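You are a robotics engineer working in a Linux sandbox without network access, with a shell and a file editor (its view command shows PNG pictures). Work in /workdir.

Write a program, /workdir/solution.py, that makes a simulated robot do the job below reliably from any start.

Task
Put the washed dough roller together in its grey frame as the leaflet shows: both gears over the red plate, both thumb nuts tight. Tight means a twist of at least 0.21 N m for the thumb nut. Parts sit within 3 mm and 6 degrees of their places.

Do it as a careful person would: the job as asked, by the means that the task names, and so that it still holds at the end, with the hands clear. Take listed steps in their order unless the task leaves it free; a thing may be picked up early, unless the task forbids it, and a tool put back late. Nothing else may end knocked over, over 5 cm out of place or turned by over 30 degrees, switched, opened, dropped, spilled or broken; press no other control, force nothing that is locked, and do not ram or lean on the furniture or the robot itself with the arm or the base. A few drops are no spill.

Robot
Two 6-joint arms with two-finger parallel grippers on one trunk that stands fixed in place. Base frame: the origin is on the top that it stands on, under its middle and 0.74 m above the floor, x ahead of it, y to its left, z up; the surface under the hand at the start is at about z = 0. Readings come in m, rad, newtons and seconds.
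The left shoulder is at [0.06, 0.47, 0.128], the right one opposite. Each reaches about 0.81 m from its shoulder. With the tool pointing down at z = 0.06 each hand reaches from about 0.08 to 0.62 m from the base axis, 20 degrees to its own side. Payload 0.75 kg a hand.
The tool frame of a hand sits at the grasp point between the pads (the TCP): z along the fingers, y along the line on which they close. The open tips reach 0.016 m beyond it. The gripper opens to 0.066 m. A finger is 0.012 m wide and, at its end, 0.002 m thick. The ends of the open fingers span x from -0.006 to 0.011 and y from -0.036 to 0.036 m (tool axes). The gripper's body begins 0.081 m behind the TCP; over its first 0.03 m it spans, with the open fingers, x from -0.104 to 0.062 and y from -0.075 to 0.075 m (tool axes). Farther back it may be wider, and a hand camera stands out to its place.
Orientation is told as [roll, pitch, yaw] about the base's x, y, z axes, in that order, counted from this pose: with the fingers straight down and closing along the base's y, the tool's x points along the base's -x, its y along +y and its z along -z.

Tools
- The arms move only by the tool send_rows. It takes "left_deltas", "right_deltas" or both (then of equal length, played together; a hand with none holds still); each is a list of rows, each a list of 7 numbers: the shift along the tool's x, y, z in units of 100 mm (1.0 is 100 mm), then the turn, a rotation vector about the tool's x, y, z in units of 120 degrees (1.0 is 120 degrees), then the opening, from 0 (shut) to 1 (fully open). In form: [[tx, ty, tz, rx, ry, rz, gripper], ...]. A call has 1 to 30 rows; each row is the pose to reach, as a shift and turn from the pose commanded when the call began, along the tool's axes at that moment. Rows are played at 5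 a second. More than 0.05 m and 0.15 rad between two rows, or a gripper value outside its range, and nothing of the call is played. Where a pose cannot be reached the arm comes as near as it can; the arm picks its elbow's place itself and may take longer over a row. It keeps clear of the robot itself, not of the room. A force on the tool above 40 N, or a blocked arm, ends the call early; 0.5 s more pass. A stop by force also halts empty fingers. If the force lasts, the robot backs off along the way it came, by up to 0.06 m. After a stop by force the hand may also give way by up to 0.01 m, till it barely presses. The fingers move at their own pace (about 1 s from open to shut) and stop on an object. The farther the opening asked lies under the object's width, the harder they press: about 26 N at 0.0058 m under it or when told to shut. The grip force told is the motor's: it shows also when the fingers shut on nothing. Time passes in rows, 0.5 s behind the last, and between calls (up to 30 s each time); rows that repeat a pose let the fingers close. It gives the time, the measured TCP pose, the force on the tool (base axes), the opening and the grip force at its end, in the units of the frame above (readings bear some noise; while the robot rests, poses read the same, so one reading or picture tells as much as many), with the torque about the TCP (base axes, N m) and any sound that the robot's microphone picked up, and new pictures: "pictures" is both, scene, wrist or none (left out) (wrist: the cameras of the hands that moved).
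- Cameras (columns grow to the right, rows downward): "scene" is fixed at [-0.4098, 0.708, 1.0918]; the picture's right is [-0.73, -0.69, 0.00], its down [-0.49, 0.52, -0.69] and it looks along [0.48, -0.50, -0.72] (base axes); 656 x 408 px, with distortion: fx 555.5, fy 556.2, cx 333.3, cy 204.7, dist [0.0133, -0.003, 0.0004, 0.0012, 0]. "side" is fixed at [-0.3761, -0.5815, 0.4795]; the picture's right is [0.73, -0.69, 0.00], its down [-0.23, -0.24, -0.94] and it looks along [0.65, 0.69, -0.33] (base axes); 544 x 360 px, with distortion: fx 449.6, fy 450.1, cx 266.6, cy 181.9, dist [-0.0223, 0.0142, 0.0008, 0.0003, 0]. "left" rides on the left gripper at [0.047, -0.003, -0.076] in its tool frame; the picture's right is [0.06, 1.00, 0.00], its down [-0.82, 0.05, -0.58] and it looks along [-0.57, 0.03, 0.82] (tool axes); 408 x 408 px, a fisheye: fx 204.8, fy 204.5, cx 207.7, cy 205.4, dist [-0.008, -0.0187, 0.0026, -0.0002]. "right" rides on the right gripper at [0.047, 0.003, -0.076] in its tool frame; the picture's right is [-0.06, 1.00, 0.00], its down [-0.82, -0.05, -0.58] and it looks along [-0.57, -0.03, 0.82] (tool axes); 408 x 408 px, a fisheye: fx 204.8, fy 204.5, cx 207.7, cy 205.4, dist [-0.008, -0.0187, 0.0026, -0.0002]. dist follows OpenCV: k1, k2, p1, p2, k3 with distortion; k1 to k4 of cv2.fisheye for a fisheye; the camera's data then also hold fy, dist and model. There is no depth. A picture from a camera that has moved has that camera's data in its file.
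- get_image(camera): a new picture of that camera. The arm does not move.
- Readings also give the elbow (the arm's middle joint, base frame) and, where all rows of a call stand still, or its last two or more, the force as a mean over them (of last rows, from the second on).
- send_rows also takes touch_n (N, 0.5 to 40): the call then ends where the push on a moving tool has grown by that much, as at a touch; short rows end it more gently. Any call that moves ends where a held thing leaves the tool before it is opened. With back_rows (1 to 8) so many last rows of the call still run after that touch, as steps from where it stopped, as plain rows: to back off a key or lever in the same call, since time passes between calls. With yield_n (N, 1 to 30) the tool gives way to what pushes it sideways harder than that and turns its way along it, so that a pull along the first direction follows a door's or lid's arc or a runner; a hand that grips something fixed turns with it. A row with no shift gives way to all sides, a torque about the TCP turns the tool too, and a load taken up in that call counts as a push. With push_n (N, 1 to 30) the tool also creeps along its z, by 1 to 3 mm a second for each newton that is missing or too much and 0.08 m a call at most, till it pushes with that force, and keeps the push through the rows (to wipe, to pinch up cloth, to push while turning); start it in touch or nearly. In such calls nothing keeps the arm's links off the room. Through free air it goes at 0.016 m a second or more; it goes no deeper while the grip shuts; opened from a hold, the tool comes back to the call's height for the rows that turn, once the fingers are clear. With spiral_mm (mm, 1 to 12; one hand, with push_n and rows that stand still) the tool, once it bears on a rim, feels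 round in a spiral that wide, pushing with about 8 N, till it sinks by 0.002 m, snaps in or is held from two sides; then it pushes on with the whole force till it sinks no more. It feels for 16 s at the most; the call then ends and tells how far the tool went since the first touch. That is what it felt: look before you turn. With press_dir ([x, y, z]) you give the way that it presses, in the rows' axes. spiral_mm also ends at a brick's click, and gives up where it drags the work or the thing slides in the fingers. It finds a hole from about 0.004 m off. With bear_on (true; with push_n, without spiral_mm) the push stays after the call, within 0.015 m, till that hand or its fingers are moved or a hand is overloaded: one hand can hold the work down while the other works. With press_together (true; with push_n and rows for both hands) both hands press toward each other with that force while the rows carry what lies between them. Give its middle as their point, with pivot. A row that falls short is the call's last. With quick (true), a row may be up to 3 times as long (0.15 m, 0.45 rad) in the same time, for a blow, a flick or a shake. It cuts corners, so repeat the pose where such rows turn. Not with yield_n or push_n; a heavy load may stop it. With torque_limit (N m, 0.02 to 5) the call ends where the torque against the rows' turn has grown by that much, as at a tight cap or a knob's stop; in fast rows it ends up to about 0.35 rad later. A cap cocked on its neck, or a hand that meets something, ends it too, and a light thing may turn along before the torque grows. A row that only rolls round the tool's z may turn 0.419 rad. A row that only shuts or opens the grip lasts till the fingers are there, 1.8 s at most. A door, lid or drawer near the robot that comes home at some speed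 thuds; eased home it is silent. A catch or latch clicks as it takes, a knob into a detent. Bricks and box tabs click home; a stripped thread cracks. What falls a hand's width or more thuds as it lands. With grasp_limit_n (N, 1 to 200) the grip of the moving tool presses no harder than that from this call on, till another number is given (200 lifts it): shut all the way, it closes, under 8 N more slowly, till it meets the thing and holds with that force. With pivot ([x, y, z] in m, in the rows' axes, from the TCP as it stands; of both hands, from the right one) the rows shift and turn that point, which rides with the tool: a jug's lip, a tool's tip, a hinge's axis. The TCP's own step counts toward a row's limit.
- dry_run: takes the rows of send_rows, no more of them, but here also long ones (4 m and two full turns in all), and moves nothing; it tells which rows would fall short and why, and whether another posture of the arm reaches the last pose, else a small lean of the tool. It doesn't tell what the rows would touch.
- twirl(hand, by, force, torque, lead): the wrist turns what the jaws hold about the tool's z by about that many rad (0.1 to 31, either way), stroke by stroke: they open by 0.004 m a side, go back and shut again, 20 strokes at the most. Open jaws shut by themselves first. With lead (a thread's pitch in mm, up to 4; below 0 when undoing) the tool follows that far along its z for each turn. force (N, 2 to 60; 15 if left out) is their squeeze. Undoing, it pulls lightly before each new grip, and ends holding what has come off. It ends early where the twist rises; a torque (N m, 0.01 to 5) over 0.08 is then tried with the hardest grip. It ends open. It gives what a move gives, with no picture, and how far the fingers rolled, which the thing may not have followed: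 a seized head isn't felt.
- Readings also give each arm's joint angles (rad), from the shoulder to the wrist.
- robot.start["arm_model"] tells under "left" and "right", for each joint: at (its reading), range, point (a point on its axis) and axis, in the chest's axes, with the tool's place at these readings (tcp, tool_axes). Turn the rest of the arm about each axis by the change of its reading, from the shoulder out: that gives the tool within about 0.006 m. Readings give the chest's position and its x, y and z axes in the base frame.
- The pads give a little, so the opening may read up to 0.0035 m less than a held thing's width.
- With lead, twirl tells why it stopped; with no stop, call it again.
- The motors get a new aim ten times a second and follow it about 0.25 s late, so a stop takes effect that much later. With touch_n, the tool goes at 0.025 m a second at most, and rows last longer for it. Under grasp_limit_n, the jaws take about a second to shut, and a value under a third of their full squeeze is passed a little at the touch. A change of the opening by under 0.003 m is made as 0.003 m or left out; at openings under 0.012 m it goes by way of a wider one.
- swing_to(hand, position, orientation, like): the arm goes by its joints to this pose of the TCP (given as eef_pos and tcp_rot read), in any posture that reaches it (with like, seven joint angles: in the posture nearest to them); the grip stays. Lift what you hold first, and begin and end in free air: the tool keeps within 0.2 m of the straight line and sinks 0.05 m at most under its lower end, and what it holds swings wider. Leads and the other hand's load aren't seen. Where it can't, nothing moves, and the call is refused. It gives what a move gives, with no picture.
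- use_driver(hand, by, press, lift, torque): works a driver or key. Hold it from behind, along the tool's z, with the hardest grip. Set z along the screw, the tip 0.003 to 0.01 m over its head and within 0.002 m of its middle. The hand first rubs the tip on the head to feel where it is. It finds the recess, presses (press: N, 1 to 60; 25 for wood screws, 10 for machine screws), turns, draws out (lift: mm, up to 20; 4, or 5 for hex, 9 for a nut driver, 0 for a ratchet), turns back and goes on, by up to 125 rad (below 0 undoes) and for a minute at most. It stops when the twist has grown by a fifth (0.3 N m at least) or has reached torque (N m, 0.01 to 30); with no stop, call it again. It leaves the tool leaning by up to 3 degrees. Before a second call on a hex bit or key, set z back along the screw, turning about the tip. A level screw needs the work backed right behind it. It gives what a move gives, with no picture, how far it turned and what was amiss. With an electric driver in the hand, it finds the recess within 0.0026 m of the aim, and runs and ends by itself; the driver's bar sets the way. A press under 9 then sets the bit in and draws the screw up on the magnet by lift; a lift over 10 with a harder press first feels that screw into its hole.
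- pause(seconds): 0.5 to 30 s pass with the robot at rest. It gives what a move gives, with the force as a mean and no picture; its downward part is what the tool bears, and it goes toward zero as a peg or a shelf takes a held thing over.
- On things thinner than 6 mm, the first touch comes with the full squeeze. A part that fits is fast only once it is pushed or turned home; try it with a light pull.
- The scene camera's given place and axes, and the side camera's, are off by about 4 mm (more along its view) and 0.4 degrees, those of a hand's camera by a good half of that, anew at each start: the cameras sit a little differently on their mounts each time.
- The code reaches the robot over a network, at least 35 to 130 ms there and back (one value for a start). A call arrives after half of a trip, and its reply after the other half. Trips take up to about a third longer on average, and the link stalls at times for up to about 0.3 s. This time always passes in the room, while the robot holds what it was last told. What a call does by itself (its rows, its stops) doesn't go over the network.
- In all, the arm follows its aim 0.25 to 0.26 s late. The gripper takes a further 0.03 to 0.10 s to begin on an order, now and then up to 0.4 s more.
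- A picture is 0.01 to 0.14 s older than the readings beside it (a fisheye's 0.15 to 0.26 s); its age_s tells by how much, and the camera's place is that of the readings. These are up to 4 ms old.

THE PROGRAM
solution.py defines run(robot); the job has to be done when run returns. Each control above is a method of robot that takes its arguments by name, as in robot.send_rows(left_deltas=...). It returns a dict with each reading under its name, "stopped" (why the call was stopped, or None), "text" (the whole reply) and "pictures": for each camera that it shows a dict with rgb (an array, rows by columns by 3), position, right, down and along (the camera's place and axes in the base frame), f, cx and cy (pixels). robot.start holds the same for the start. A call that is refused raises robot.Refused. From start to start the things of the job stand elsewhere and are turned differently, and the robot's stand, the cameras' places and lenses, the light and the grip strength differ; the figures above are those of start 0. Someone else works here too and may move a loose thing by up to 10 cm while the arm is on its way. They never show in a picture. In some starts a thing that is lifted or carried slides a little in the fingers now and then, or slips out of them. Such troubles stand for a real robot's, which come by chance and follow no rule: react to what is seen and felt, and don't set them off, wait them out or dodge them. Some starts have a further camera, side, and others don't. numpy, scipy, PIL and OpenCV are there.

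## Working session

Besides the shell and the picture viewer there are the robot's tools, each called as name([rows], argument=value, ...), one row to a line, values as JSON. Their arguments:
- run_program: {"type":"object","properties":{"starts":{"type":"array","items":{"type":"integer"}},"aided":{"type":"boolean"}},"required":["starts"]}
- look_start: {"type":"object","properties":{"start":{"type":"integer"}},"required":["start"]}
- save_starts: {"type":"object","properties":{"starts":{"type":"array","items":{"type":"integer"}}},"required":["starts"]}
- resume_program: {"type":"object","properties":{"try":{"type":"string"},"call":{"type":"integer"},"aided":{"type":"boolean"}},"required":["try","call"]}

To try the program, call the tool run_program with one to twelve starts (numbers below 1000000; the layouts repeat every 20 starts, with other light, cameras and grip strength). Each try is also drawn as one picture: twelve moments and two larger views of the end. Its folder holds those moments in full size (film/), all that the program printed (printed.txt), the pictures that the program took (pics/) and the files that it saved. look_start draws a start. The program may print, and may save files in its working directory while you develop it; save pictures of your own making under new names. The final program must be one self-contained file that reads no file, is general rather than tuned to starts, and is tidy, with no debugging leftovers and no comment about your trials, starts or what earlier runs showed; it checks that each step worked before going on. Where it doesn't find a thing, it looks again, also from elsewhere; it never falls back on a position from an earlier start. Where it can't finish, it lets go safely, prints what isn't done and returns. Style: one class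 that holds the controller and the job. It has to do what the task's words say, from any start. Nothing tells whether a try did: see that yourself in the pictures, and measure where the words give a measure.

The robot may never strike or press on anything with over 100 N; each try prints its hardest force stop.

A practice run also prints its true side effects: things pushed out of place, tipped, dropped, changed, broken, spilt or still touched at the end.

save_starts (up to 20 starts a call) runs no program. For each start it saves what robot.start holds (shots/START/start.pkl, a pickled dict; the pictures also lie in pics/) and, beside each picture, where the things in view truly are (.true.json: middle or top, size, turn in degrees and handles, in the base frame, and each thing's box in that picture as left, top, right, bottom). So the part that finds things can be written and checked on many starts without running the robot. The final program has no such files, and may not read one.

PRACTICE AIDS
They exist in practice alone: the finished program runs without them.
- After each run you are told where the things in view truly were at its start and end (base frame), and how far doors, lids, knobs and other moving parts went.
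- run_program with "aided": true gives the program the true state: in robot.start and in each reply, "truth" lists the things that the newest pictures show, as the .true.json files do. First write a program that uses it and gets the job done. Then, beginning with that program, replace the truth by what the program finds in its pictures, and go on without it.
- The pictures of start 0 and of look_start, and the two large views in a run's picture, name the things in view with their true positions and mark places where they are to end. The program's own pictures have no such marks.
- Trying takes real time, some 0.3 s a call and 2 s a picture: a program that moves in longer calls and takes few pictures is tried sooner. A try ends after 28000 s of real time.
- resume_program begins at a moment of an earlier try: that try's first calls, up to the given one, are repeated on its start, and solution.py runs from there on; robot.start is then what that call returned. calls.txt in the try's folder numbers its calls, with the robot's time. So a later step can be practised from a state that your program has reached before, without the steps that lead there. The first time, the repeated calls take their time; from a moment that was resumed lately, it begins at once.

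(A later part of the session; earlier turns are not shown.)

run_program(starts=[6,7,1,2,11,12,13,14], aided=true)

```text
start 6: the program ran to its end; ended at 132 s after 56 calls; force stops 0; side effects: none; picture: runs/024_start6/film.png
truly, at the start (base frame, m): lower bearing block middle [0.545, -0.217, 0.009], turned -103.0 degrees; lower bearing block middle [0.429, -0.181, 0.009], turned -144.0 degrees; middle bearing block middle [0.29, -0.11, 0.021], turned 128.0 degrees; middle bearing block middle [0.16, 0.083, 0.021], turned -41.0 degrees; upper bearing block middle [0.214, -0.084, 0.019], turned 46.0 degrees; upper bearing block middle [0.55, -0.298, 0.019], turned 37.0 degrees; handwheel roller middle [0.269, 0.346, 0.036], turned -68.0 degrees; plain roller middle [0.349, 0.388, 0.036], turned -68.0 degrees; dough chute middle [0.522, 0.35, 0.017], turned 115.0 degrees; dough chute middle [0.277, -0.217, 0.017], turned 71.0 degrees; bridge bar middle [0.458, 0.164, 0.006], turned -102.0 degrees; thumb nut middle [0.504, 0.489, 0.008], turned 16.0 degrees; thumb nut middle [0.368, -0.214, 0.008], turned -148.0 degrees; dough roller leaflet middle [0.634, 0.07, 0.133], turned -90.0 degrees; roller rest middle [0.305, 0.376, 0.02], turned -68.0 degrees
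truly, at the end (base frame, m): lower bearing block middle [0.355, -0.04, 0.022], turned -104.0 degrees; lower bearing block middle [0.429, -0.181, 0.009], turned -144.0 degrees; middle bearing block middle [0.29, -0.11, 0.021], turned 128.0 degrees; middle bearing block middle [0.16, 0.083, 0.021], turned -41.0 degrees; upper bearing block middle [0.214, -0.084, 0.019], turned 46.0 degrees; upper bearing block middle [0.55, -0.298, 0.019], turned 37.0 degrees; handwheel roller middle [0.269, 0.346, 0.036], turned -68.0 degrees; plain roller middle [0.349, 0.388, 0.036], turned -68.0 degrees; dough chute middle [0.522, 0.35, 0.017], turned 115.0 degrees; dough chute middle [0.277, -0.217, 0.017], turned 71.0 degrees; bridge bar middle [0.458, 0.164, 0.006], turned -102.0 degrees; thumb nut middle [0.504, 0.489, 0.008], turned 16.0 degrees; thumb nut middle [0.368, -0.214, 0.008], turned -148.0 degrees; roller rest middle [0.305, 0.376, 0.02], turned -68.0 degrees
5:
                                                                                     ~~~~~~~~~~~~~~^^
  File "solution.py", line 1210, in obstacles
    return self.scenery(*without) + self.bounds() + [(SHROUD, self.frame)] * self.shrouded
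                                                    ~~~~~~~~~~~~~~~~~~~~~~~^~~~~~~~~~~~~~~
TypeError: can't multiply sequence by non-int of type 'numpy.bool'

calls 56 pics 21 cpu 27

start 7: the program ran to its end; ended at 184 s after 82 calls; force stops 0; side effects: none; picture: runs/024_start7/film.png
truly, at the start (base frame, m): lower bearing block middle [0.199, 0.103, 0.009], turned 121.0 degrees; lower bearing block middle [0.173, -0.054, 0.009], turned 27.0 degrees; middle bearing block middle [0.415, -0.209, 0.021], turned -71.0 degrees; middle bearing block middle [0.431, -0.352, 0.021], turned 172.0 degrees; upper bearing block middle [0.358, 0.147, 0.019], turned 25.0 degrees; upper bearing block middle [0.635, -0.249, 0.019], turned 36.0 degrees; handwheel roller middle [0.329, 0.341, 0.036], turned -126.0 degrees; plain roller middle [0.407, 0.295, 0.036], turned -126.0 degrees; dough chute middle [0.448, 0.14, 0.017], turned 180.0 degrees; dough chute middle [0.318, -0.298, 0.017], turned -77.0 degrees; bridge bar middle [0.456, 0.018, 0.006], turned -87.0 degrees; thumb nut middle [0.58, 0.316, 0.008], turned 82.0 degrees; thumb nut middle [0.2, -0.141, 0.008], turned 66.0 degrees; dough roller leaflet middle [0.62, 0.026, 0.133], turned -90.0 degrees; roller rest middle [0.374, 0.327, 0.02], turned -126.0 degrees
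truly, at the end (base frame, m): lower bearing block middle [0.139, 0.152, 0.011], turned 124.0 degrees; lower bearing block middle [0.32, -0.045, 0.039], turned -90.0 degrees; middle bearing block middle [0.415, -0.209, 0.021], turned -71.0 degrees; middle bearing block middle [0.431, -0.352, 0.021], turned 172.0 degrees; upper bearing block middle [0.358, 0.147, 0.019], turned 25.0 degrees; upper bearing block middle [0.635, -0.249, 0.019], turned 36.0 degrees; handwheel roller middle [0.329, 0.341, 0.036], turned -126.0 degrees; plain roller middle [0.407, 0.295, 0.036], turned -126.0 degrees; dough chute middle [0.448, 0.14, 0.017], turned 180.0 degrees; dough chute middle [0.318, -0.298, 0.017], turned -77.0 degrees; bridge bar middle [0.456, 0.018, 0.006], turned -87.0 degrees; thumb nut middle [0.58, 0.316, 0.008], turned 82.0 degrees; thumb nut middle [0.2, -0.141, 0.008], turned 66.0 degrees; roller rest middle [0.374, 0.327, 0.02], turned -126.0 degrees
5:
                                                                                     ~~~~~~~~~~~~~~^^
  File "solution.py", line 1210, in obstacles
    return self.scenery(*without) + self.bounds() + [(SHROUD, self.frame)] * self.shrouded
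                                                    ~~~~~~~~~~~~~~~~~~~~~~~^~~~~~~~~~~~~~~
TypeError: can't multiply sequence by non-int of type 'numpy.bool'

calls 82 pics 25 cpu 35

start 1: the program ran to its end; ended at 139 s after 60 calls; force stops 0; side effects: none; picture: runs/024_start1/film.png
truly, at the start (base frame, m): lower bearing block middle [0.429, -0.408, 0.009], turned 68.0 degrees; lower bearing block middle [0.437, -0.259, 0.009], turned -22.0 degrees; middle bearing block middle [0.213, 0.01, 0.021], turned -27.0 degrees; middle bearing block middle [0.158, -0.122, 0.021], turned 82.0 degrees; upper bearing block middle [0.203, -0.24, 0.019], turned -141.0 degrees; upper bearing block middle [0.373, -0.267, 0.019], turned 29.0 degrees; handwheel roller middle [0.32, 0.164, 0.036], turned -91.0 degrees; plain roller middle [0.41, 0.17, 0.036], turned -92.0 degrees; dough chute middle [0.52, 0.22, 0.017], turned 25.0 degrees; dough chute middle [0.336, -0.372, 0.017], turned 3.0 degrees; bridge bar middle [0.453, -0.03, 0.006], turned -86.0 degrees; thumb nut middle [0.654, 0.224, 0.008], turned -63.0 degrees; thumb nut middle [0.24, -0.344, 0.008], turned 150.0 degrees; roller rest middle [0.365, 0.177, 0.02], turned -91.0 degrees
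truly, at the end (base frame, m): lower bearing block middle [0.32, -0.145, 0.039], turned -90.0 degrees; lower bearing block middle [0.437, -0.259, 0.009], turned -22.0 degrees; middle bearing block middle [0.213, 0.01, 0.021], turned -27.0 degrees; middle bearing block middle [0.158, -0.122, 0.021], turned 82.0 degrees; upper bearing block middle [0.203, -0.24, 0.019], turned -141.0 degrees; upper bearing block middle [0.373, -0.267, 0.019], turned 29.0 degrees; handwheel roller middle [0.32, 0.164, 0.036], turned -91.0 degrees; plain roller middle [0.41, 0.17, 0.036], turned -92.0 degrees; dough chute middle [0.52, 0.22, 0.017], turned 25.0 degrees; dough chute middle [0.336, -0.372, 0.017], turned 3.0 degrees; bridge bar middle [0.453, -0.03, 0.006], turned -86.0 degrees; thumb nut middle [0.654, 0.224, 0.008], turned -63.0 degrees; thumb nut middle [0.24, -0.344, 0.008], turned 150.0 degrees; roller rest middle [0.365, 0.177, 0.02], turned -91.0 degrees
5:
                                                                                     ~~~~~~~~~~~~~~^^
  File "solution.py", line 1210, in obstacles
    return self.scenery(*without) + self.bounds() + [(SHROUD, self.frame)] * self.shrouded
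                                                    ~~~~~~~~~~~~~~~~~~~~~~~^~~~~~~~~~~~~~~
TypeError: can't multiply sequence by non-int of type 'numpy.bool'

calls 60 pics 22 cpu 29

start 2: the program ran to its end; ended at 136 s after 61 calls; force stops 0; side effects: none; picture: runs/024_start2/film.png
truly, at the start (base frame, m): lower bearing block middle [0.352, -0.111, 0.009], turned 27.0 degrees; lower bearing block middle [0.245, -0.1, 0.009], turned -8.0 degrees; middle bearing block middle [0.088, -0.039, 0.021], turned -107.0 degrees; middle bearing block middle [0.411, -0.106, 0.021], turned -154.0 degrees; upper bearing block middle [0.266, -0.247, 0.019], turned -35.0 degrees; upper bearing block middle [0.358, -0.189, 0.019], turned -81.0 degrees; handwheel roller middle [0.215, 0.35, 0.036], turned -93.0 degrees; plain roller middle [0.305, 0.354, 0.036], turned -93.0 degrees; dough chute middle [0.439, 0.259, 0.017], turned 62.0 degrees; dough chute middle [0.485, -0.132, 0.017], turned -96.0 degrees; bridge bar middle [0.468, 0.103, 0.006], turned 87.0 degrees; thumb nut middle [0.585, 0.378, 0.008], turned 162.0 degrees; thumb nut middle [0.431, -0.032, 0.008], turned 71.0 degrees; roller rest middle [0.259, 0.362, 0.02], turned -93.0 degrees; dough roller leaflet middle [0.631, 0.064, 0.133], turned -90.0 degrees
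truly, at the end (base frame, m): lower bearing block middle [0.293, -0.023, 0.032], turned 96.0 degrees; lower bearing block middle [0.245, -0.1, 0.009], turned -8.0 degrees; middle bearing block middle [0.088, -0.039, 0.021], turned -107.0 degrees; middle bearing block middle [0.411, -0.106, 0.021], turned -154.0 degrees; upper bearing block middle [0.266, -0.247, 0.019], turned -35.0 degrees; upper bearing block middle [0.358, -0.189, 0.019], turned -81.0 degrees; handwheel roller middle [0.215, 0.35, 0.036], turned -93.0 degrees; plain roller middle [0.305, 0.354, 0.036], turned -93.0 degrees; dough chute middle [0.439, 0.259, 0.017], turned 62.0 degrees; dough chute middle [0.485, -0.132, 0.017], turned -96.0 degrees; bridge bar middle [0.468, 0.103, 0.006], turned 87.0 degrees; thumb nut middle [0.585, 0.378, 0.008], turned 162.0 degrees; thumb nut middle [0.431, -0.032, 0.008], turned 71.0 degrees; roller rest middle [0.259, 0.362, 0.02], turned -93.0 degrees
5:
                                                                                     ~~~~~~~~~~~~~~^^
  File "solution.py", line 1210, in obstacles
    return self.scenery(*without) + self.bounds() + [(SHROUD, self.frame)] * self.shrouded
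                                                    ~~~~~~~~~~~~~~~~~~~~~~~^~~~~~~~~~~~~~~
TypeError: can't multiply sequence by non-int of type 'numpy.bool'

calls 61 pics 21 cpu 29

start 11: the program ran to its end; ended at 164 s after 70 calls; force stops 0; side effects: none; picture: runs/024_start11/film.png
truly, at the start (base frame, m): lower bearing block middle [0.335, -0.162, 0.009], turned 160.0 degrees; lower bearing block middle [0.207, -0.053, 0.009], turned -154.0 degrees; middle bearing block middle [0.308, -0.241, 0.021], turned -100.0 degrees; middle bearing block middle [0.138, 0.047, 0.021], turned -8.0 degrees; upper bearing block middle [0.25, -0.146, 0.019], turned -101.0 degrees; upper bearing block middle [0.454, -0.094, 0.019], turned 97.0 degrees; handwheel roller middle [0.213, 0.342, 0.036], turned -112.0 degrees; plain roller middle [0.3, 0.316, 0.036], turned -112.0 degrees; dough chute middle [0.408, 0.291, 0.017], turned 93.0 degrees; dough chute middle [0.559, -0.283, 0.017], turned 58.0 degrees; bridge bar middle [0.447, 0.064, 0.006], turned -101.0 degrees; thumb nut middle [0.496, 0.47, 0.008], turned -91.0 degrees; thumb nut middle [0.368, -0.229, 0.008], turned -90.0 degrees; roller rest middle [0.26, 0.339, 0.02], turned -112.0 degrees; dough roller leaflet middle [0.624, 0.115, 0.133], turned -92.0 degrees
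truly, at the end (base frame, m): 
5:
                                                                                     ~~~~~~~~~~~~~~^^
  File "solution.py", line 1210, in obstacles
    return self.scenery(*without) + self.bounds() + [(SHROUD, self.frame)] * self.shrouded
                                                    ~~~~~~~~~~~~~~~~~~~~~~~^~~~~~~~~~~~~~~
TypeError: can't multiply sequence by non-int of type 'numpy.bool'

calls 70 pics 23 cpu 37

start 12: the program ran to its end; ended at 306 s after 137 calls; force stops 0; side effects: none; picture: runs/024_start12/film.png
truly, at the start (base frame, m): lower bearing block middle [0.442, -0.262, 0.009], turned 43.0 degrees; lower bearing block middle [0.183, -0.155, 0.009], turned 110.0 degrees; middle bearing block middle [0.274, -0.097, 0.021], turned 25.0 degrees; middle bearing block middle [0.306, -0.174, 0.021], turned 124.0 degrees; upper bearing block middle [0.184, 0.094, 0.019], turned -17.0 degrees; upper bearing block middle [0.361, -0.109, 0.019], turned 36.0 degrees; handwheel roller middle [0.244, 0.323, 0.036], turned -56.0 degrees; plain roller middle [0.314, 0.38, 0.036], turned -56.0 degrees; dough chute middle [0.516, 0.423, 0.017], turned -73.0 degrees; dough chute middle [0.541, -0.318, 0.017], turned -146.0 degrees; bridge bar middle [0.45, 0.276, 0.006], turned -88.0 degrees; thumb nut middle [0.429, 0.436, 0.008], turned 119.0 degrees; thumb nut middle [0.374, -0.185, 0.008], turned -154.0 degrees; roller rest middle [0.273, 0.359, 0.02], turned -56.0 degrees
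truly, at the end (base frame, m): lower bearing block middle [0.319, 0.135, 0.128], turned -90.0 degrees; lower bearing block middle [0.32, 0.005, 0.039], turned 90.0 degrees; middle bearing block middle [0.274, -0.097, 0.021], turned 25.0 degrees; middle bearing block middle [0.306, -0.174, 0.021], turned 124.0 degrees; upper bearing block middle [0.184, 0.094, 0.019], turned -17.0 degrees; upper bearing block middle [0.361, -0.109, 0.019], turned 36.0 degrees; handwheel roller middle [0.244, 0.323, 0.036], turned -56.0 degrees; plain roller middle [0.314, 0.38, 0.036], turned -56.0 degrees; dough chute middle [0.516, 0.423, 0.017], turned -73.0 degrees; dough chute middle [0.541, -0.318, 0.017], turned -146.0 degrees; bridge bar middle [0.45, 0.276, 0.006], turned -88.0 degrees; thumb nut middle [0.429, 0.436, 0.008], turned 119.0 degrees; thumb nut middle [0.374, -0.185, 0.008], turned -154.0 degrees; roller rest middle [0.273, 0.359, 0.02], turned -56.0 degrees
5:
                                                                                     ~~~~~~~~~~~~~~^^
  File "solution.py", line 1210, in obstacles
    return self.scenery(*without) + self.bounds() + [(SHROUD, self.frame)] * self.shrouded
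                                                    ~~~~~~~~~~~~~~~~~~~~~~~^~~~~~~~~~~~~~~
TypeError: can't multiply sequence by non-int of type 'numpy.bool'

calls 137 pics 35 cpu 52

start 13: the program ran to its end; ended at 246 s after 114 calls; force stops 0; side effects: none; picture: runs/024_start13/film.png
truly, at the start (base frame, m): lower bearing block middle [0.493, -0.147, 0.009], turned -61.0 degrees; lower bearing block middle [0.331, -0.14, 0.009], turned 125.0 degrees; middle bearing block middle [0.107, -0.228, 0.021], turned -46.0 degrees; middle bearing block middle [0.139, 0.03, 0.021], turned -151.0 degrees; upper bearing block middle [0.406, -0.151, 0.019], turned -33.0 degrees; upper bearing block middle [0.411, -0.227, 0.019], turned -47.0 degrees; handwheel roller middle [0.213, 0.277, 0.036], turned -114.0 degrees; plain roller middle [0.299, 0.248, 0.036], turned -114.0 degrees; dough chute middle [0.422, 0.191, 0.017], turned 88.0 degrees; dough chute middle [0.319, -0.309, 0.017], turned 119.0 degrees; bridge bar middle [0.451, 0.002, 0.006], turned -91.0 degrees; thumb nut middle [0.499, 0.367, 0.008], turned -127.0 degrees; thumb nut middle [0.552, -0.262, 0.008], turned 138.0 degrees; roller rest middle [0.26, 0.272, 0.02], turned -114.0 degrees; dough roller leaflet middle [0.634, 0.02, 0.133], turned -90.0 degrees
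truly, at the end (base frame, m): lower bearing block middle [0.32, -0.045, 0.039], turned -90.0 degrees; lower bearing block middle [0.32, 0.085, 0.039], turned 90.0 degrees; middle bearing block middle [0.107, -0.228, 0.021], turned -46.0 degrees; middle bearing block middle [0.139, 0.03, 0.021], turned -151.0 degrees; upper bearing block middle [0.406, -0.151, 0.019], turned -33.0 degrees; upper bearing block middle [0.411, -0.227, 0.019], turned -47.0 degrees; handwheel roller middle [0.213, 0.277, 0.036], turned -114.0 degrees; plain roller middle [0.299, 0.248, 0.036], turned -114.0 degrees; dough chute middle [0.422, 0.191, 0.017], turned 88.0 degrees; dough chute middle [0.319, -0.309, 0.017], turned 119.0 degrees; bridge bar middle [0.451, 0.002, 0.006], turned -91.0 degrees; thumb nut middle [0.499, 0.367, 0.008], turned -127.0 degrees; thumb nut middle [0.552, -0.262, 0.008], turned 138.0 degrees; roller rest middle [0.26, 0.272, 0.02], turned -114.0 degrees
calls 114 pics 32 cpu 44

start 14: the program ran to its end; ended at 128 s after 58 calls; force stops 0; side effects: none; picture: runs/024_start14/film.png
truly, at the start (base frame, m): lower bearing block middle [0.384, -0.113, 0.009], turned 56.0 degrees; lower bearing block middle [0.153, -0.071, 0.009], turned -164.0 degrees; middle bearing block middle [0.259, -0.208, 0.021], turned 109.0 degrees; middle bearing block middle [0.259, -0.152, 0.021], turned -100.0 degrees; upper bearing block middle [0.466, -0.29, 0.019], turned 166.0 degrees; upper bearing block middle [0.318, -0.11, 0.019], turned 14.0 degrees; handwheel roller middle [0.204, 0.36, 0.036], turned -100.0 degrees; plain roller middle [0.294, 0.353, 0.036], turned -100.0 degrees; dough chute middle [0.42, 0.469, 0.017],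 turned 14.0 degrees; dough chute middle [0.396, -0.196, 0.017], turned -169.0 degrees; bridge bar middle [0.479, -0.001, 0.006], turned -87.0 degrees; thumb nut middle [0.5, 0.31, 0.008], turned 105.0 degrees; thumb nut middle [0.538, -0.252, 0.008], turned 11.0 degrees; dough roller leaflet middle [0.634, 0.07, 0.133], turned -90.0 degrees; roller rest middle [0.25, 0.367, 0.02], turned -100.0 degrees
truly, at the end (base frame, m): lower bearing block middle [0.384, -0.113, 0.009], turned 56.0 degrees; lower bearing block middle [0.312, 0.054, 0.017], turned 160.0 degrees; middle bearing block middle [0.259, -0.208, 0.021], turned 109.0 degrees; middle bearing block middle [0.259, -0.152, 0.021], turned -100.0 degrees; upper bearing block middle [0.466, -0.29, 0.019], turned 166.0 degrees; upper bearing block middle [0.318, -0.11, 0.019], turned 14.0 degrees; handwheel roller middle [0.204, 0.36, 0.036], turned -100.0 degrees; plain roller middle [0.294, 0.353, 0.036], turned -100.0 degrees; dough chute middle [0.42, 0.469, 0.017], turned 14.0 degrees; dough chute middle [0.396, -0.196, 0.017], turned -169.0 degrees; bridge bar middle [0.479, -0.001, 0.006], turned -87.0 degrees; thumb nut middle [0.5, 0.31, 0.008], turned 105.0 degrees; thumb nut middle [0.538, -0.252, 0.008], turned 11.0 degrees; roller rest middle [0.25, 0.367, 0.02], turned -100.0 degrees
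5:
                                                                                     ~~~~~~~~~~~~~~^^
  File "solution.py", line 1210, in obstacles
    return self.scenery(*without) + self.bounds() + [(SHROUD, self.frame)] * self.shrouded
                                                    ~~~~~~~~~~~~~~~~~~~~~~~^~~~~~~~~~~~~~~
TypeError: can't multiply sequence by non-int of type 'numpy.bool'

calls 58 pics 22 cpu 27
```

```bash
cd /workdir; ls; wc -l src/*; grep -n "shrouded" src/*.py; grep -n "\] \* (" src/*.py; grep -n "\] \* [a-z]" src/*.py
```

```text
build.py
dev
pics
runs
shots
solution.py
src
start0
up.py
v
   249 src/a_geometry.py
   235 src/b_models.py
   409 src/c_vision.py
   114 src/d_arms.py
   374 src/e_job.py
   197 src/f_track.py
   191 src/g_plan.py
   436 src/h_act.py
  2205 total
src/e_job.py:71:        self.shrouded = self.shaken = False
src/e_job.py:203:        return self.scenery(*without) + self.bounds() + [(SHROUD, self.frame)] * self.shrouded
src/f_track.py:153:        self.shrouded = kind.name in self.tumbled and kind.shape.radius > 0.05
src/f_track.py:155:        self.shrouded = False
src/a_geometry.py:98:    elbow = arm.shoulder + arm.lengths[0] * (np.sin(lean) * waist[:3, 0] + np.cos(lean) * Z)
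src/b_models.py:102:            points += list(start + np.linspace(0.1, 0.92, count)[:, None] * (end - start))
src/c_vision.py:18:        flat = p[:, :2] * (angle * (1 + a2 * (k[0] + a2 * (k[1] + a2 * (k[2] + a2 * k[3]))))
src/c_vision.py:24:        flat = np.c_[a * gain + 2 * k[2] * a * b + k[3] * (r2 + 2 * a * a),
src/c_vision.py:25:                     b * gain + 2 * k[3] * a * b + k[2] * (r2 + 2 * b * b)]
src/c_vision.py:390:        turns = Rotation.from_rotvec(steps[:, 3:] * (Z if flat else 5) * MM / kind.shape.radius).as_matrix() @ turns
src/d_arms.py:60:    low = JOINT_LOW + np.eye(6)[2] * (arm.crank + LEAST_BEND)
src/e_job.py:197:        return self.fixtures(*without) + bodies(self.loose, without) + [(REST, self.rest)] * (self.rest is not None)
src/e_job.py:200:        return [(WALL, self.leaflet)] * (self.leaflet is not None) + [(ROBOT_FEET, np.eye(4))]
src/f_track.py:104:        known += [(LEAFLET_STAND, self.leaflet)] + [(REST, self.rest)] * (kind.colour in ('brass', 'black'))
src/f_track.py:124:        for k, view in enumerate(views): snap('inspect', view, [(kind.shape, part.pose)] * (part.pose is not None), self.scenery(), k + 1 - len(views))  #D
src/g_plan.py:156:                    plans += [plan] * (plan.gain > 0)
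src/a_geometry.py:99:    centre = elbow + arm.lengths[1] * fore[:3, 2]
src/a_geometry.py:100:    tool[:3, 3] = centre + arm.lengths[2] * tool[:3, 2]
src/a_geometry.py:116:    return tool[:3, 3] - arm.lengths[2] * tool[:3, 2] - arm.shoulder
src/a_geometry.py:142:        load[:joints] += mass * (axes[:joints, 1] * lever[:, 0] - axes[:joints, 0] * lever[:, 1])
src/b_models.py:35:    return pieces + [disc(27.5, 101, 111)] * handwheel
src/b_models.py:103:            along += [unit(end - start)] * count
src/c_vision.py:24:        flat = np.c_[a * gain + 2 * k[2] * a * b + k[3] * (r2 + 2 * a * a),
src/c_vision.py:25:                     b * gain + 2 * k[3] * a * b + k[2] * (r2 + 2 * b * b)]
src/e_job.py:203:        return self.scenery(*without) + self.bounds() + [(SHROUD, self.frame)] * self.shrouded
src/g_plan.py:35:        checks += [(skin, things, min(clearance(skin, things), 0) - 1.5 * MM)] * carried
src/h_act.py:193:        self.follow(arm, [joints_for(arm, rigid(self.frame[:3, 0] * way) @ raised(goal, -3 * MM), arm.q[5])
src/h_act.py:217:            lean = rigid(self.frame[:3, 0] * outward * 1.5 * MM)
```

```bash
cd /workdir; cat src/e_job.py
```

```text
# ---------------------------------------------------------------- the job

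GOOD_MATCH, SURE_MATCH = 0.5, 0.62
MOST_MOVES = 60
LOOK_HEIGHT = 45 * MM
JAW_ROOM = 14 * MM
ROLL = np.eye(6)[5]
TIGHT, TWIST, TWIST_DOUBT = 0.21, 0.29, 0.03
# Offsets in millimetres at which a part is offered to its seat, one after the other.
OFFERS = [(0, 0), (0, 0), (0.9, 0), (-0.9, 0), (0, 0.9), (0, -0.9)]
SEATED_SLACK = (0.8 * MM, 0.8 * MM, 2 * MM, 2.5 * DEG, 1.5 * DEG, 1 * DEG)
HELD_SLACK = (1.5 * MM, 0.8 * MM, 1.5 * MM, 1.2 * DEG, 1.5 * DEG, 1.2 * DEG)
# Ways to start or end a journey: how far up, how far away from the frame, and how far the arm leans back.
CLIMBS = [(0, 0, 0), (0.02, 0, 0), (0.04, 0, 0), (0.04, 0.015, 0), (0, 0, 0.15), (0.07, 0, 0), (0.07, 0.03, 0),
          (0.04, 0, 0.2), (0.11, 0, 0), (0.11, 0.04, 0), (0, 0, 0.45), (0.08, 0.03, 0.25), (0.14, 0.04, 0.3)]
# Places from which an arm looks round: x, y toward its own side, z, yaw toward the other side, pitch.
FIRST_LOOKS = [(0.29, 0.09, 0.27, 0, 0), (0.25, 0.13, 0.26, 90, 0), (0.27, 0.09, 0.26, 0, 28)]
LATER_LOOKS = [(0.17, 0.11, 0.23, -30, 0), (0.22, 0.27, 0.19, 75, 10), (0.22, 0.31, 0.22, 0, 0),
               (0.37, 0.27, 0.19, 110, 5), (0.43, 0.32, 0.22, 0, 22), (0.38, 0.11, 0.24, 20, 8)]
OUTER_LOOKS = [(0.42, 0.5, 0.22, 20, 22), (0.33, 0.66, 0.22, -30, 10), (0.33, 0.5, 0.22, -100, 10),
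               (0.1, 0.17, 0.25, 110, 0)]


def is_home(offset, share=1.0):
    """Whether a measured shift and turn from a seat lie safely within a share of what is allowed."""
    return norm(offset[:3]) < share * 2.7 * MM and norm(offset[3:]) < share * 5 * DEG


def middle_of(part):
    return apply(part.pose, part.kind.shape.centre)


def straight_up(rise=LOOK_HEIGHT):
    """A path of shifts away from a grasp."""
    return [Z * 5 * MM, Z * rise]


def clear_rise(part):
    """How far a loose part has to be lifted to come clear."""
    return max(LOOK_HEIGHT, part.aloft * (0.15 - apply(part.pose, part.kind.skin)[:, 2].min()))


def slant(kind, pose):
    """The angle by which a part is out of upright."""
    return min(np.arccos(np.clip((pose @ alike)[2, 2], -1, 1)) for alike in kind.alike)


def stands_free(part):
    return not part.aloft and slant(part.kind, part.pose) < 0.2


def from_above(grasp):
    """Whether a grasp serves to stand its part upright on the table."""
    return grasp.tool[2, 2] < -0.6


def bodies(parts, without):
    return [(part.kind.body, part.pose) for part in parts if not any(part is other for other in without)]


class Assembler:
    """Controls both arms and puts the dough roller together."""

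    def __init__(self, robot):
        self.robot = robot
        self.arms = [make_arm(robot.start, name) for name in ('right', 'left')]
        self.frame = self.leaflet = self.rest = None
        self.loose, self.seated, self.sightings, self.barred, self.tumbled = [], [], [], [], set()
        self.shrouded = self.shaken = False
        self.random = np.random.default_rng(0)
        self.take_reading(robot.start)
        for arm in self.arms:
            arm.aim = arm.q
            self.find_mount(arm, robot.start)

    # ------------------------------------------------------------ talking to the robot

    def take_reading(self, reply):
        for arm in self.arms:
            roll = -arm.outward * reply[arm.name + '_joint angles'][6]
            arm.q = solve_joints(arm, read_tool(reply, arm.name), roll)
            arm.tool = true_tool(arm, arm.q)
            arm.width, arm.force = reply[arm.name + '_gripper_width'], reply[arm.name + '_ft_force']
            arm.torque = -forward(arm, arm.q)[:3, 2] @ reply[arm.name + '_torque']

    def command(self, arm, name, **arguments):
        """Makes a call that moves an arm, and tells whether it ran to its end."""
        reply = getattr(self.robot, name)(**arguments)
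        self.take_reading(reply)
        arm.parked = False
        if reply['stopped'] or 'out of reach' in reply['text']:
            log('STOP', name, notes(reply['text']), 'at', arm.tool[:3, 3] / MM, 'w', arm.width / MM)  #D
            arm.aim, arm.aim_known = arm.q + self.lag(arm, arm.q, np.zeros(6)), False
        if arm.part and arm.width < 0.3 * arm.grasp.width:
            raise InterruptedError('the part has slipped out of the fingers')
        return not reply['stopped']

    def lag(self, arm, q, way):
        return (arm.lag * lag_terms(arm, q, way)).sum(1)

    def send(self, arm, aims, pace=0.14):
        """Plays joint aims as rows, with as many rows between them as the row limits call for."""
        rows, last = [], arm.aim
        for aim in aims:
            count = int(np.abs(aim - last).max() / 3) + 1
            while True:
                steps = np.linspace(last, aim, count + 1)
                poses = [forward(arm, q) for q in steps]
                moves = np.array([twist(inverse(a) @ b) for a, b in zip(poses, poses[1:])])
                excess = max(norm(moves[:, :3]).max() / 0.035, norm(moves[:, 3:]).max() / pace)
                if excess <= 1:
                    break
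                count = int(count * excess) + 1
            rows += list(steps[1:])
            last = aim
        rows.append(last)
        batch = int(3.1 / pace)
        for first in range(0, len(rows), batch):
            back = inverse(forward(arm, arm.aim))
            deltas = [[*(twist(back @ forward(arm, q)) / np.repeat([0.1, 120 * DEG], 3)).tolist(), arm.grip]
                      for q in rows[first:first + batch]]
            arm.aim = rows[first:first + batch][-1]
            if not self.command(arm, 'send_rows', **{arm.name + '_deltas': deltas}):
                return False
        return True

    def follow(self, arm, path, free=True):
        """Drives the joints along a path, leading each by the lag that it is known to show."""
        self.regain_aim(arm)
        aims, here, way = [], arm.q, np.zeros(6)
        for q in path:
            moving = np.abs(q - here) > 7e-4
            way, here = np.where(moving, np.sign(q - here), way), np.where(moving, q, here)
            aims.append(here + self.lag(arm, here, way))
        done = self.send(arm, aims)
        note('move', arm=arm.name, aim=arm.aim, q=arm.q, want=here, way=way, free=free, known=arm.aim_known, part=arm.part and arm.part.kind.name, load=lag_terms(arm, arm.q, way)[:, 1], n=len(path))  #D
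        if free and arm.aim_known:
            learn_lag(arm, way)
        return done

    def line(self, arm, goal, step=10 * MM, free=True):
        """Moves the tool straight to a true pose."""
        move = twist(inverse(arm.tool) @ goal)
        count = int(max(norm(move[:3]) / step, norm(move[3:]) / 0.1)) + 1
        return self.follow(arm, [joints_for(arm, between(arm.tool, goal, (k + 1) / count), arm.q[5])
                                 for k in range(count)], free)

    def miss(self, arm, goal, point):
        """What the point of the tool lacks of its place at the goal: shift and turn in the base frame."""
        return np.r_[apply(goal, point) - apply(arm.tool, point), twist(goal @ inverse(arm.tool))[3:]]

    def settle(self, arm, goal, point, slack, tries=8, free=True):
        """Nudges single joints until a point of the tool is within the slack of its place at the goal."""
        for count in range(tries + 1):
            miss = self.miss(arm, goal, point) / slack
            if np.abs(miss).max() < 1 or count == tries:
                break
            slopes = jacobian(arm, arm.q, apply(forward(arm, arm.q), point)) / np.c_[list(slack)]
            step = best_nudge(slopes, miss)
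            if not step.any():
                step = best_nudge(slopes, 4 * miss) / 4
            if not self.follow(arm, [arm.q + step], free):
                break
        log('  settle', count, self.miss(arm, goal, point) / ([MM] * 3 + [DEG] * 3))  #D
        return np.abs(miss).max() < 1

    def set_jaws(self, arm, opening):
        """Opens or shuts the jaws with every joint eased off."""
        self.follow(arm, [arm.q])
        arm.grip = float(np.clip(opening / FULL_OPENING, 0, 1))
        self.send(arm, [arm.aim, arm.aim])

    def regain_aim(self, arm):
        """After a stop the commanded pose is unknown; a swing on the spot sets it anew."""
        if not arm.aim_known:
            aim = arm.q + self.lag(arm, arm.q, np.zeros(6))
            tool = forward(arm, aim) @ TOOL_DOWN
            like = np.insert(aim * [-arm.outward, 1, 1, -arm.outward, 1, -arm.outward], 2, 0)
            arm.aim, arm.aim_known = aim, True
            try:
                self.command(arm, 'swing_to', hand=arm.name, position=tool[:3, 3].tolist(), like=like.tolist(),
                             orientation=Rotation.from_matrix(tool[:3, :3]).as_euler('xyz').tolist())
            except self.robot.Refused:
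                log('! swing refused', traceback.format_exc()[-200:])  #D
                arm.aim, arm.aim_known = arm.q, False

    # ------------------------------------------------------------ getting about

    def fixtures(self, *without):
        """The frame with what is seated in it, and the leaflet."""
        things = [(FRAME, self.frame), (LEAFLET_STAND, self.leaflet)] + bodies(self.seated, without)
        return [thing for thing in things if thing[1] is not None]

    def scenery(self, *without):
        return self.fixtures(*without) + bodies(self.loose, without) + [(REST, self.rest)] * (self.rest is not None)

    def bounds(self):
        return [(WALL, self.leaflet)] * (self.leaflet is not None) + [(ROBOT_FEET, np.eye(4))]

    def obstacles(self, *without):
        return self.scenery(*without) + self.bounds() + [(SHROUD, self.frame)] * self.shrouded

    def climbs(self, arm, q):
        """Ways up from some joints, as lists of joints, lowest first: straight, slanting outward, leaning back."""
        tool = forward(arm, q)
        outward = unit((tool - (np.eye(4) if self.frame is None else self.frame))[:3, 3] * [1, 1, 0])
        for up, out, lean in CLIMBS:
            shifts = np.linspace(np.zeros(3), Z * up + outward * out, int(up / 0.02) + 1)
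            steps = [solve_joints(arm, rigid(shift) @ tool, q[5]) for shift in shifts]
            steps.append(steps[-1] + lean * np.array([0, -1, 0, 0, 0.6, 0]))
            yield list(within_range(arm, steps, q))

    def route(self, arm, end):
        """Joints along the lowest way to the joints `end` that keeps clear of everything."""
        points = hand_points(arm.width)[::3]
        if arm.part:
            points = np.vstack([points, apply(arm.held, arm.part.kind.skin)])
        things, floor = self.obstacles(), 0.045 if self.leaflet is not None else 0.18

        def room(q):
            tool = forward(arm, q + arm.errors[:6])
            placed = apply(tool, points)
            return min(clearance(placed, things), placed[:, 2].min() - floor), tool[:3, 3]

        def lack(path, enough=np.inf):
            """The most that a path lacks of the room wanted, which grows with the distance from its ends."""
            most = 0.0
            for a, b in zip(path, path[1:]):
                for q in np.linspace(a, b, int(np.abs(b - a) @ JOINT_SWEEP / 0.02) + 2)[1:]:
                    if most < enough:
                        gap, place = room(q)
                        wanted = min(0.022, *(g - 2 * MM + 0.2 * norm(place - p) for g, p in ends))
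                        most = max(most, wanted - gap + 6 * max(0, min(wanted, 2 * MM) - gap))
            return most

        def best_link(climbs, via):
            links = [(max(most, lack([path[-1], via], least)), path) for most, path in climbs[::3] if most < least]
            return min(links, key=lambda link: link[0], default=(np.inf, None))

        ends, least, best = [room(arm.q), room(end)], np.inf, None
        ups, downs = ([(lack(path), path) for path in self.climbs(arm, q)] for q in (arm.q, end))
        for i, j in sorted(itertools.product(range(len(CLIMBS)), repeat=2), key=sum):
            (up_lack, up), (down_lack, down) = ups[i], downs[j]
            if max(up_lack, down_lack) < least - MM:
                most = max(up_lack, down_lack, lack([up[-1], down[-1]], least - MM))
                if most < least - MM:
                    least, best = most, up[1:] + down[::-1]
        for spread in np.linspace(0.15, 0.5, 100):
            if least > 12 * MM:
                via = within_range(arm, self.random.normal((arm.q + end) / 2, spread), end)
                (up_lack, up), (down_lack, down) = best_link(ups, via), best_link(downs, via)
                if max(up_lack, down_lack) < least - MM:
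                    least, best = max(up_lack, down_lack), up[1:] + [via] + down[::-1]
        if least > 4 * MM: log('  route short by', round(least / MM, 1), 'ends', [round(g / MM, 1) for g, p in ends], 'gap', round(min(clearance(apply(forward(arm, q + arm.errors[:6]), points), things) for a, b in zip(best, best[1:]) for q in np.linspace(a, b, 25)) / MM, 1))  #D
        return best

    def travel(self, arm, goal):
        """Goes through free air to a true tool pose, once the other arm is out of the way."""
        for other in self.arms:
            if other is not arm:
                self.park(other)
        self.go(arm, joints_for(arm, goal))

    def go(self, arm, end):
        for _ in range(3):
            if self.follow(arm, self.route(arm, end)):
                return
            self.line(arm, raised(arm.tool, 0.03), free=False)
        raise RuntimeError('the %s hand is blocked on its way' % arm.name)

    def park(self, arm):
        if not arm.parked:
            self.go(arm, joints_for(arm, hand_pose([0.3, 0.5 * arm.outward, 0.26])))
            arm.parked = True

    # ------------------------------------------------------------ calibration

    def find_mount(self, arm, start):
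        """Finds where the hand camera really sits from the fingers in its picture."""
        view = make_view(start['pictures'][arm.name])
        view.pose = arm.told_mount = inverse(read_tool(start, arm.name)) @ view.pose
        found = fit_points(view, lambda motion: finger_lines(arm.width), rigid(view.pose[:3, 3]),
                           [2 * MM] * 3 + [0.003] * 3, (8, 8, 6, 5, 4, 3, 2, 1.5, 1, 1, 0.8, 0.7, 0.7))
        arm.mount = inverse(found.motion) @ view.pose if found.quality > 0.5 else view.pose
        arm.lens = {key: vars(view)[key] for key in ('fisheye', 'focal', 'centre', 'dist', 'usable')}

    def look(self, arm):
        picture = self.robot.get_image(camera=arm.name)['pictures'][arm.name]
        view = make_view(picture)
        arm.q = view.q = solve_joints(arm, view.pose @ inverse(arm.told_mount), arm.q[5])
        return self.place_view(arm, view)

    def place_view(self, arm, view):
        """Gives a picture that was just taken the true places of its camera and of the fingers."""
        arm.tool, view.pose = true_tool(arm, view.q), true_camera(arm, view.q, arm.errors)
        view.fingers = [(FINGERS[side], arm.tool @ rigid(Y * side * arm.width / 2)) for side in FINGERS]
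        view.fingers.append((RAIL, arm.tool))
        return view

    def search_frame(self, view):
        """The frame's fit in a picture from an arm that is not calibrated yet."""
        fits = []
        for _, pixel in blobs(colour_masks(view)['red'])[:3]:
            plate = rigid(at_height(view, pixel, RED_PLATE[2]))
            poses = [plate @ turn(Z, yaw * DEG) @ rigid(-RED_PLATE) for yaw in range(0, 360, 6)]
            for _, pose, middle in rank(view, FRAME, poses, reach=18, blur=2.5)[:3]:
                fits.append(self.fit_frame(view, slid(view, FRAME, pose, middle), rough=True))
        return max(fits, key=lambda found: found.quality * found.shown ** 0.5, default=None)

    def fit_frame(self, view, pose, hiders=(), rough=False):
        slack, spreads = [4 * MM] * 3 + [0.012] * 3, (5, 4, 3, 2, 1.5, 1.2, 1, 0.8, 0.7)
        if rough:
            slack, spreads = [0.02] * 3 + [0.06] * 3, (9, 8, 7, 6, 5, 4) + spreads
        return fit(view, FRAME, pose, slack, hiders, rigid(view.pose[:3, 3]), spreads)

    def sight_frame(self, arm, view):
        """Adds a view of the frame to the calibration of an arm."""
        known = sum(sighting.arm is arm for sighting in self.sightings)
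        found = self.fit_frame(view, self.frame, rough=known < 3) if known else self.search_frame(view)
        log('  sight', arm.name, found and (round(found.quality, 2), round(found.shown, 2), twist(inverse(found.centre) @ found.motion @ found.centre) * 1e3))  #D
        if found: snap('sight', view, [(FRAME, found.pose)])  #D
        if found is None or found.quality < 0.5 or found.shown < 0.4:
            return
        doubt = np.linalg.inv(found.information + np.eye(6)) + np.diag([0.6 * MM] * 3 + [0.002] * 3) ** 2
        self.sightings.append(Bunch(arm=arm, q=view.q, weight=np.linalg.cholesky(np.linalg.inv(doubt)).T,
                                    before=inverse(found.centre) @ view.pose,
                                    after=inverse(found.pose) @ found.centre))
        if self.frame is None:
            self.frame = found.pose
        self.calibrate()
        self.place_view(arm, view)

    def calibrate(self):
        """Finds the errors of both arms, and the frame's place, that agree best with all sightings."""
        def unpack(values):
            errors = {arm.name: values[15 * k:15 * k + 15] * ERROR_SPREAD for k, arm in enumerate(self.arms)}
            return errors, rigid([*values[30:32] * 0.01, 0], Z * values[32] * 0.03)

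        def misses(values):
            errors, frame = unpack(values)
            return np.concatenate([values[:30]] + [
                s.weight @ twist(s.before @ inverse(true_camera(s.arm, s.q, errors[s.arm.name])) @ frame @ s.after)
                for s in self.sightings])

        values = np.r_[np.concatenate([arm.errors / ERROR_SPREAD for arm in self.arms]),
                       self.frame[:2, 3] / 0.01, np.arctan2(self.frame[1, 0], self.frame[0, 0]) / 0.03]
        for tolerance in (1e3, 10, 3, 3):
            now = misses(values)
            slopes = np.transpose([misses(values + step) - now for step in np.eye(33) * 1e-4]) / 1e-4
            weights = (1 + (now / tolerance) ** 2) ** -0.25
            values -= np.linalg.lstsq(slopes * weights[:, None], now * weights, rcond=None)[0]
        errors, self.frame = unpack(values)
        for arm in self.arms:
            arm.errors = errors[arm.name]
        self.cal_residual = misses(values)[30:].reshape(-1, 6)  #D

    def find_leaflet(self, views):
        """Finds the leaflet, which stands somewhere beyond the frame and faces the robot."""
        poses = [rigid(self.frame[:3, 3] + [x, y, 0], -Z * np.pi / 2)
                 for x in np.arange(0.12, 0.32, 0.008) for y in np.arange(-0.16, 0.17, 0.008)]
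        scores = {id(pose): 0.0 for pose in poses}
        for view in views:
            for score, pose, _ in rank(view, LEAFLET, poses, [(FRAME, self.frame)], blur=2.5, alike=True):
                scores[id(pose)] += score
        pose = max(poses, key=lambda pose: scores[id(pose)])
        fits = [fit(view, LEAFLET, pose, (0.01, 0.01, MM, 0.002, 0.002, 0.04), [(FRAME, self.frame)],
                    spreads=(6, 5, 4, 3, 2, 1.5, 1, 1)) for view in views]
        best = max(fits, key=lambda found: found.quality * found.shown)
        log('leaflet', twist(best.pose) * 1e3, [(round(f.quality, 2), round(f.shown, 2)) for f in fits])  #D
        if best.quality > 0.4:
            self.leaflet = best.pose
```

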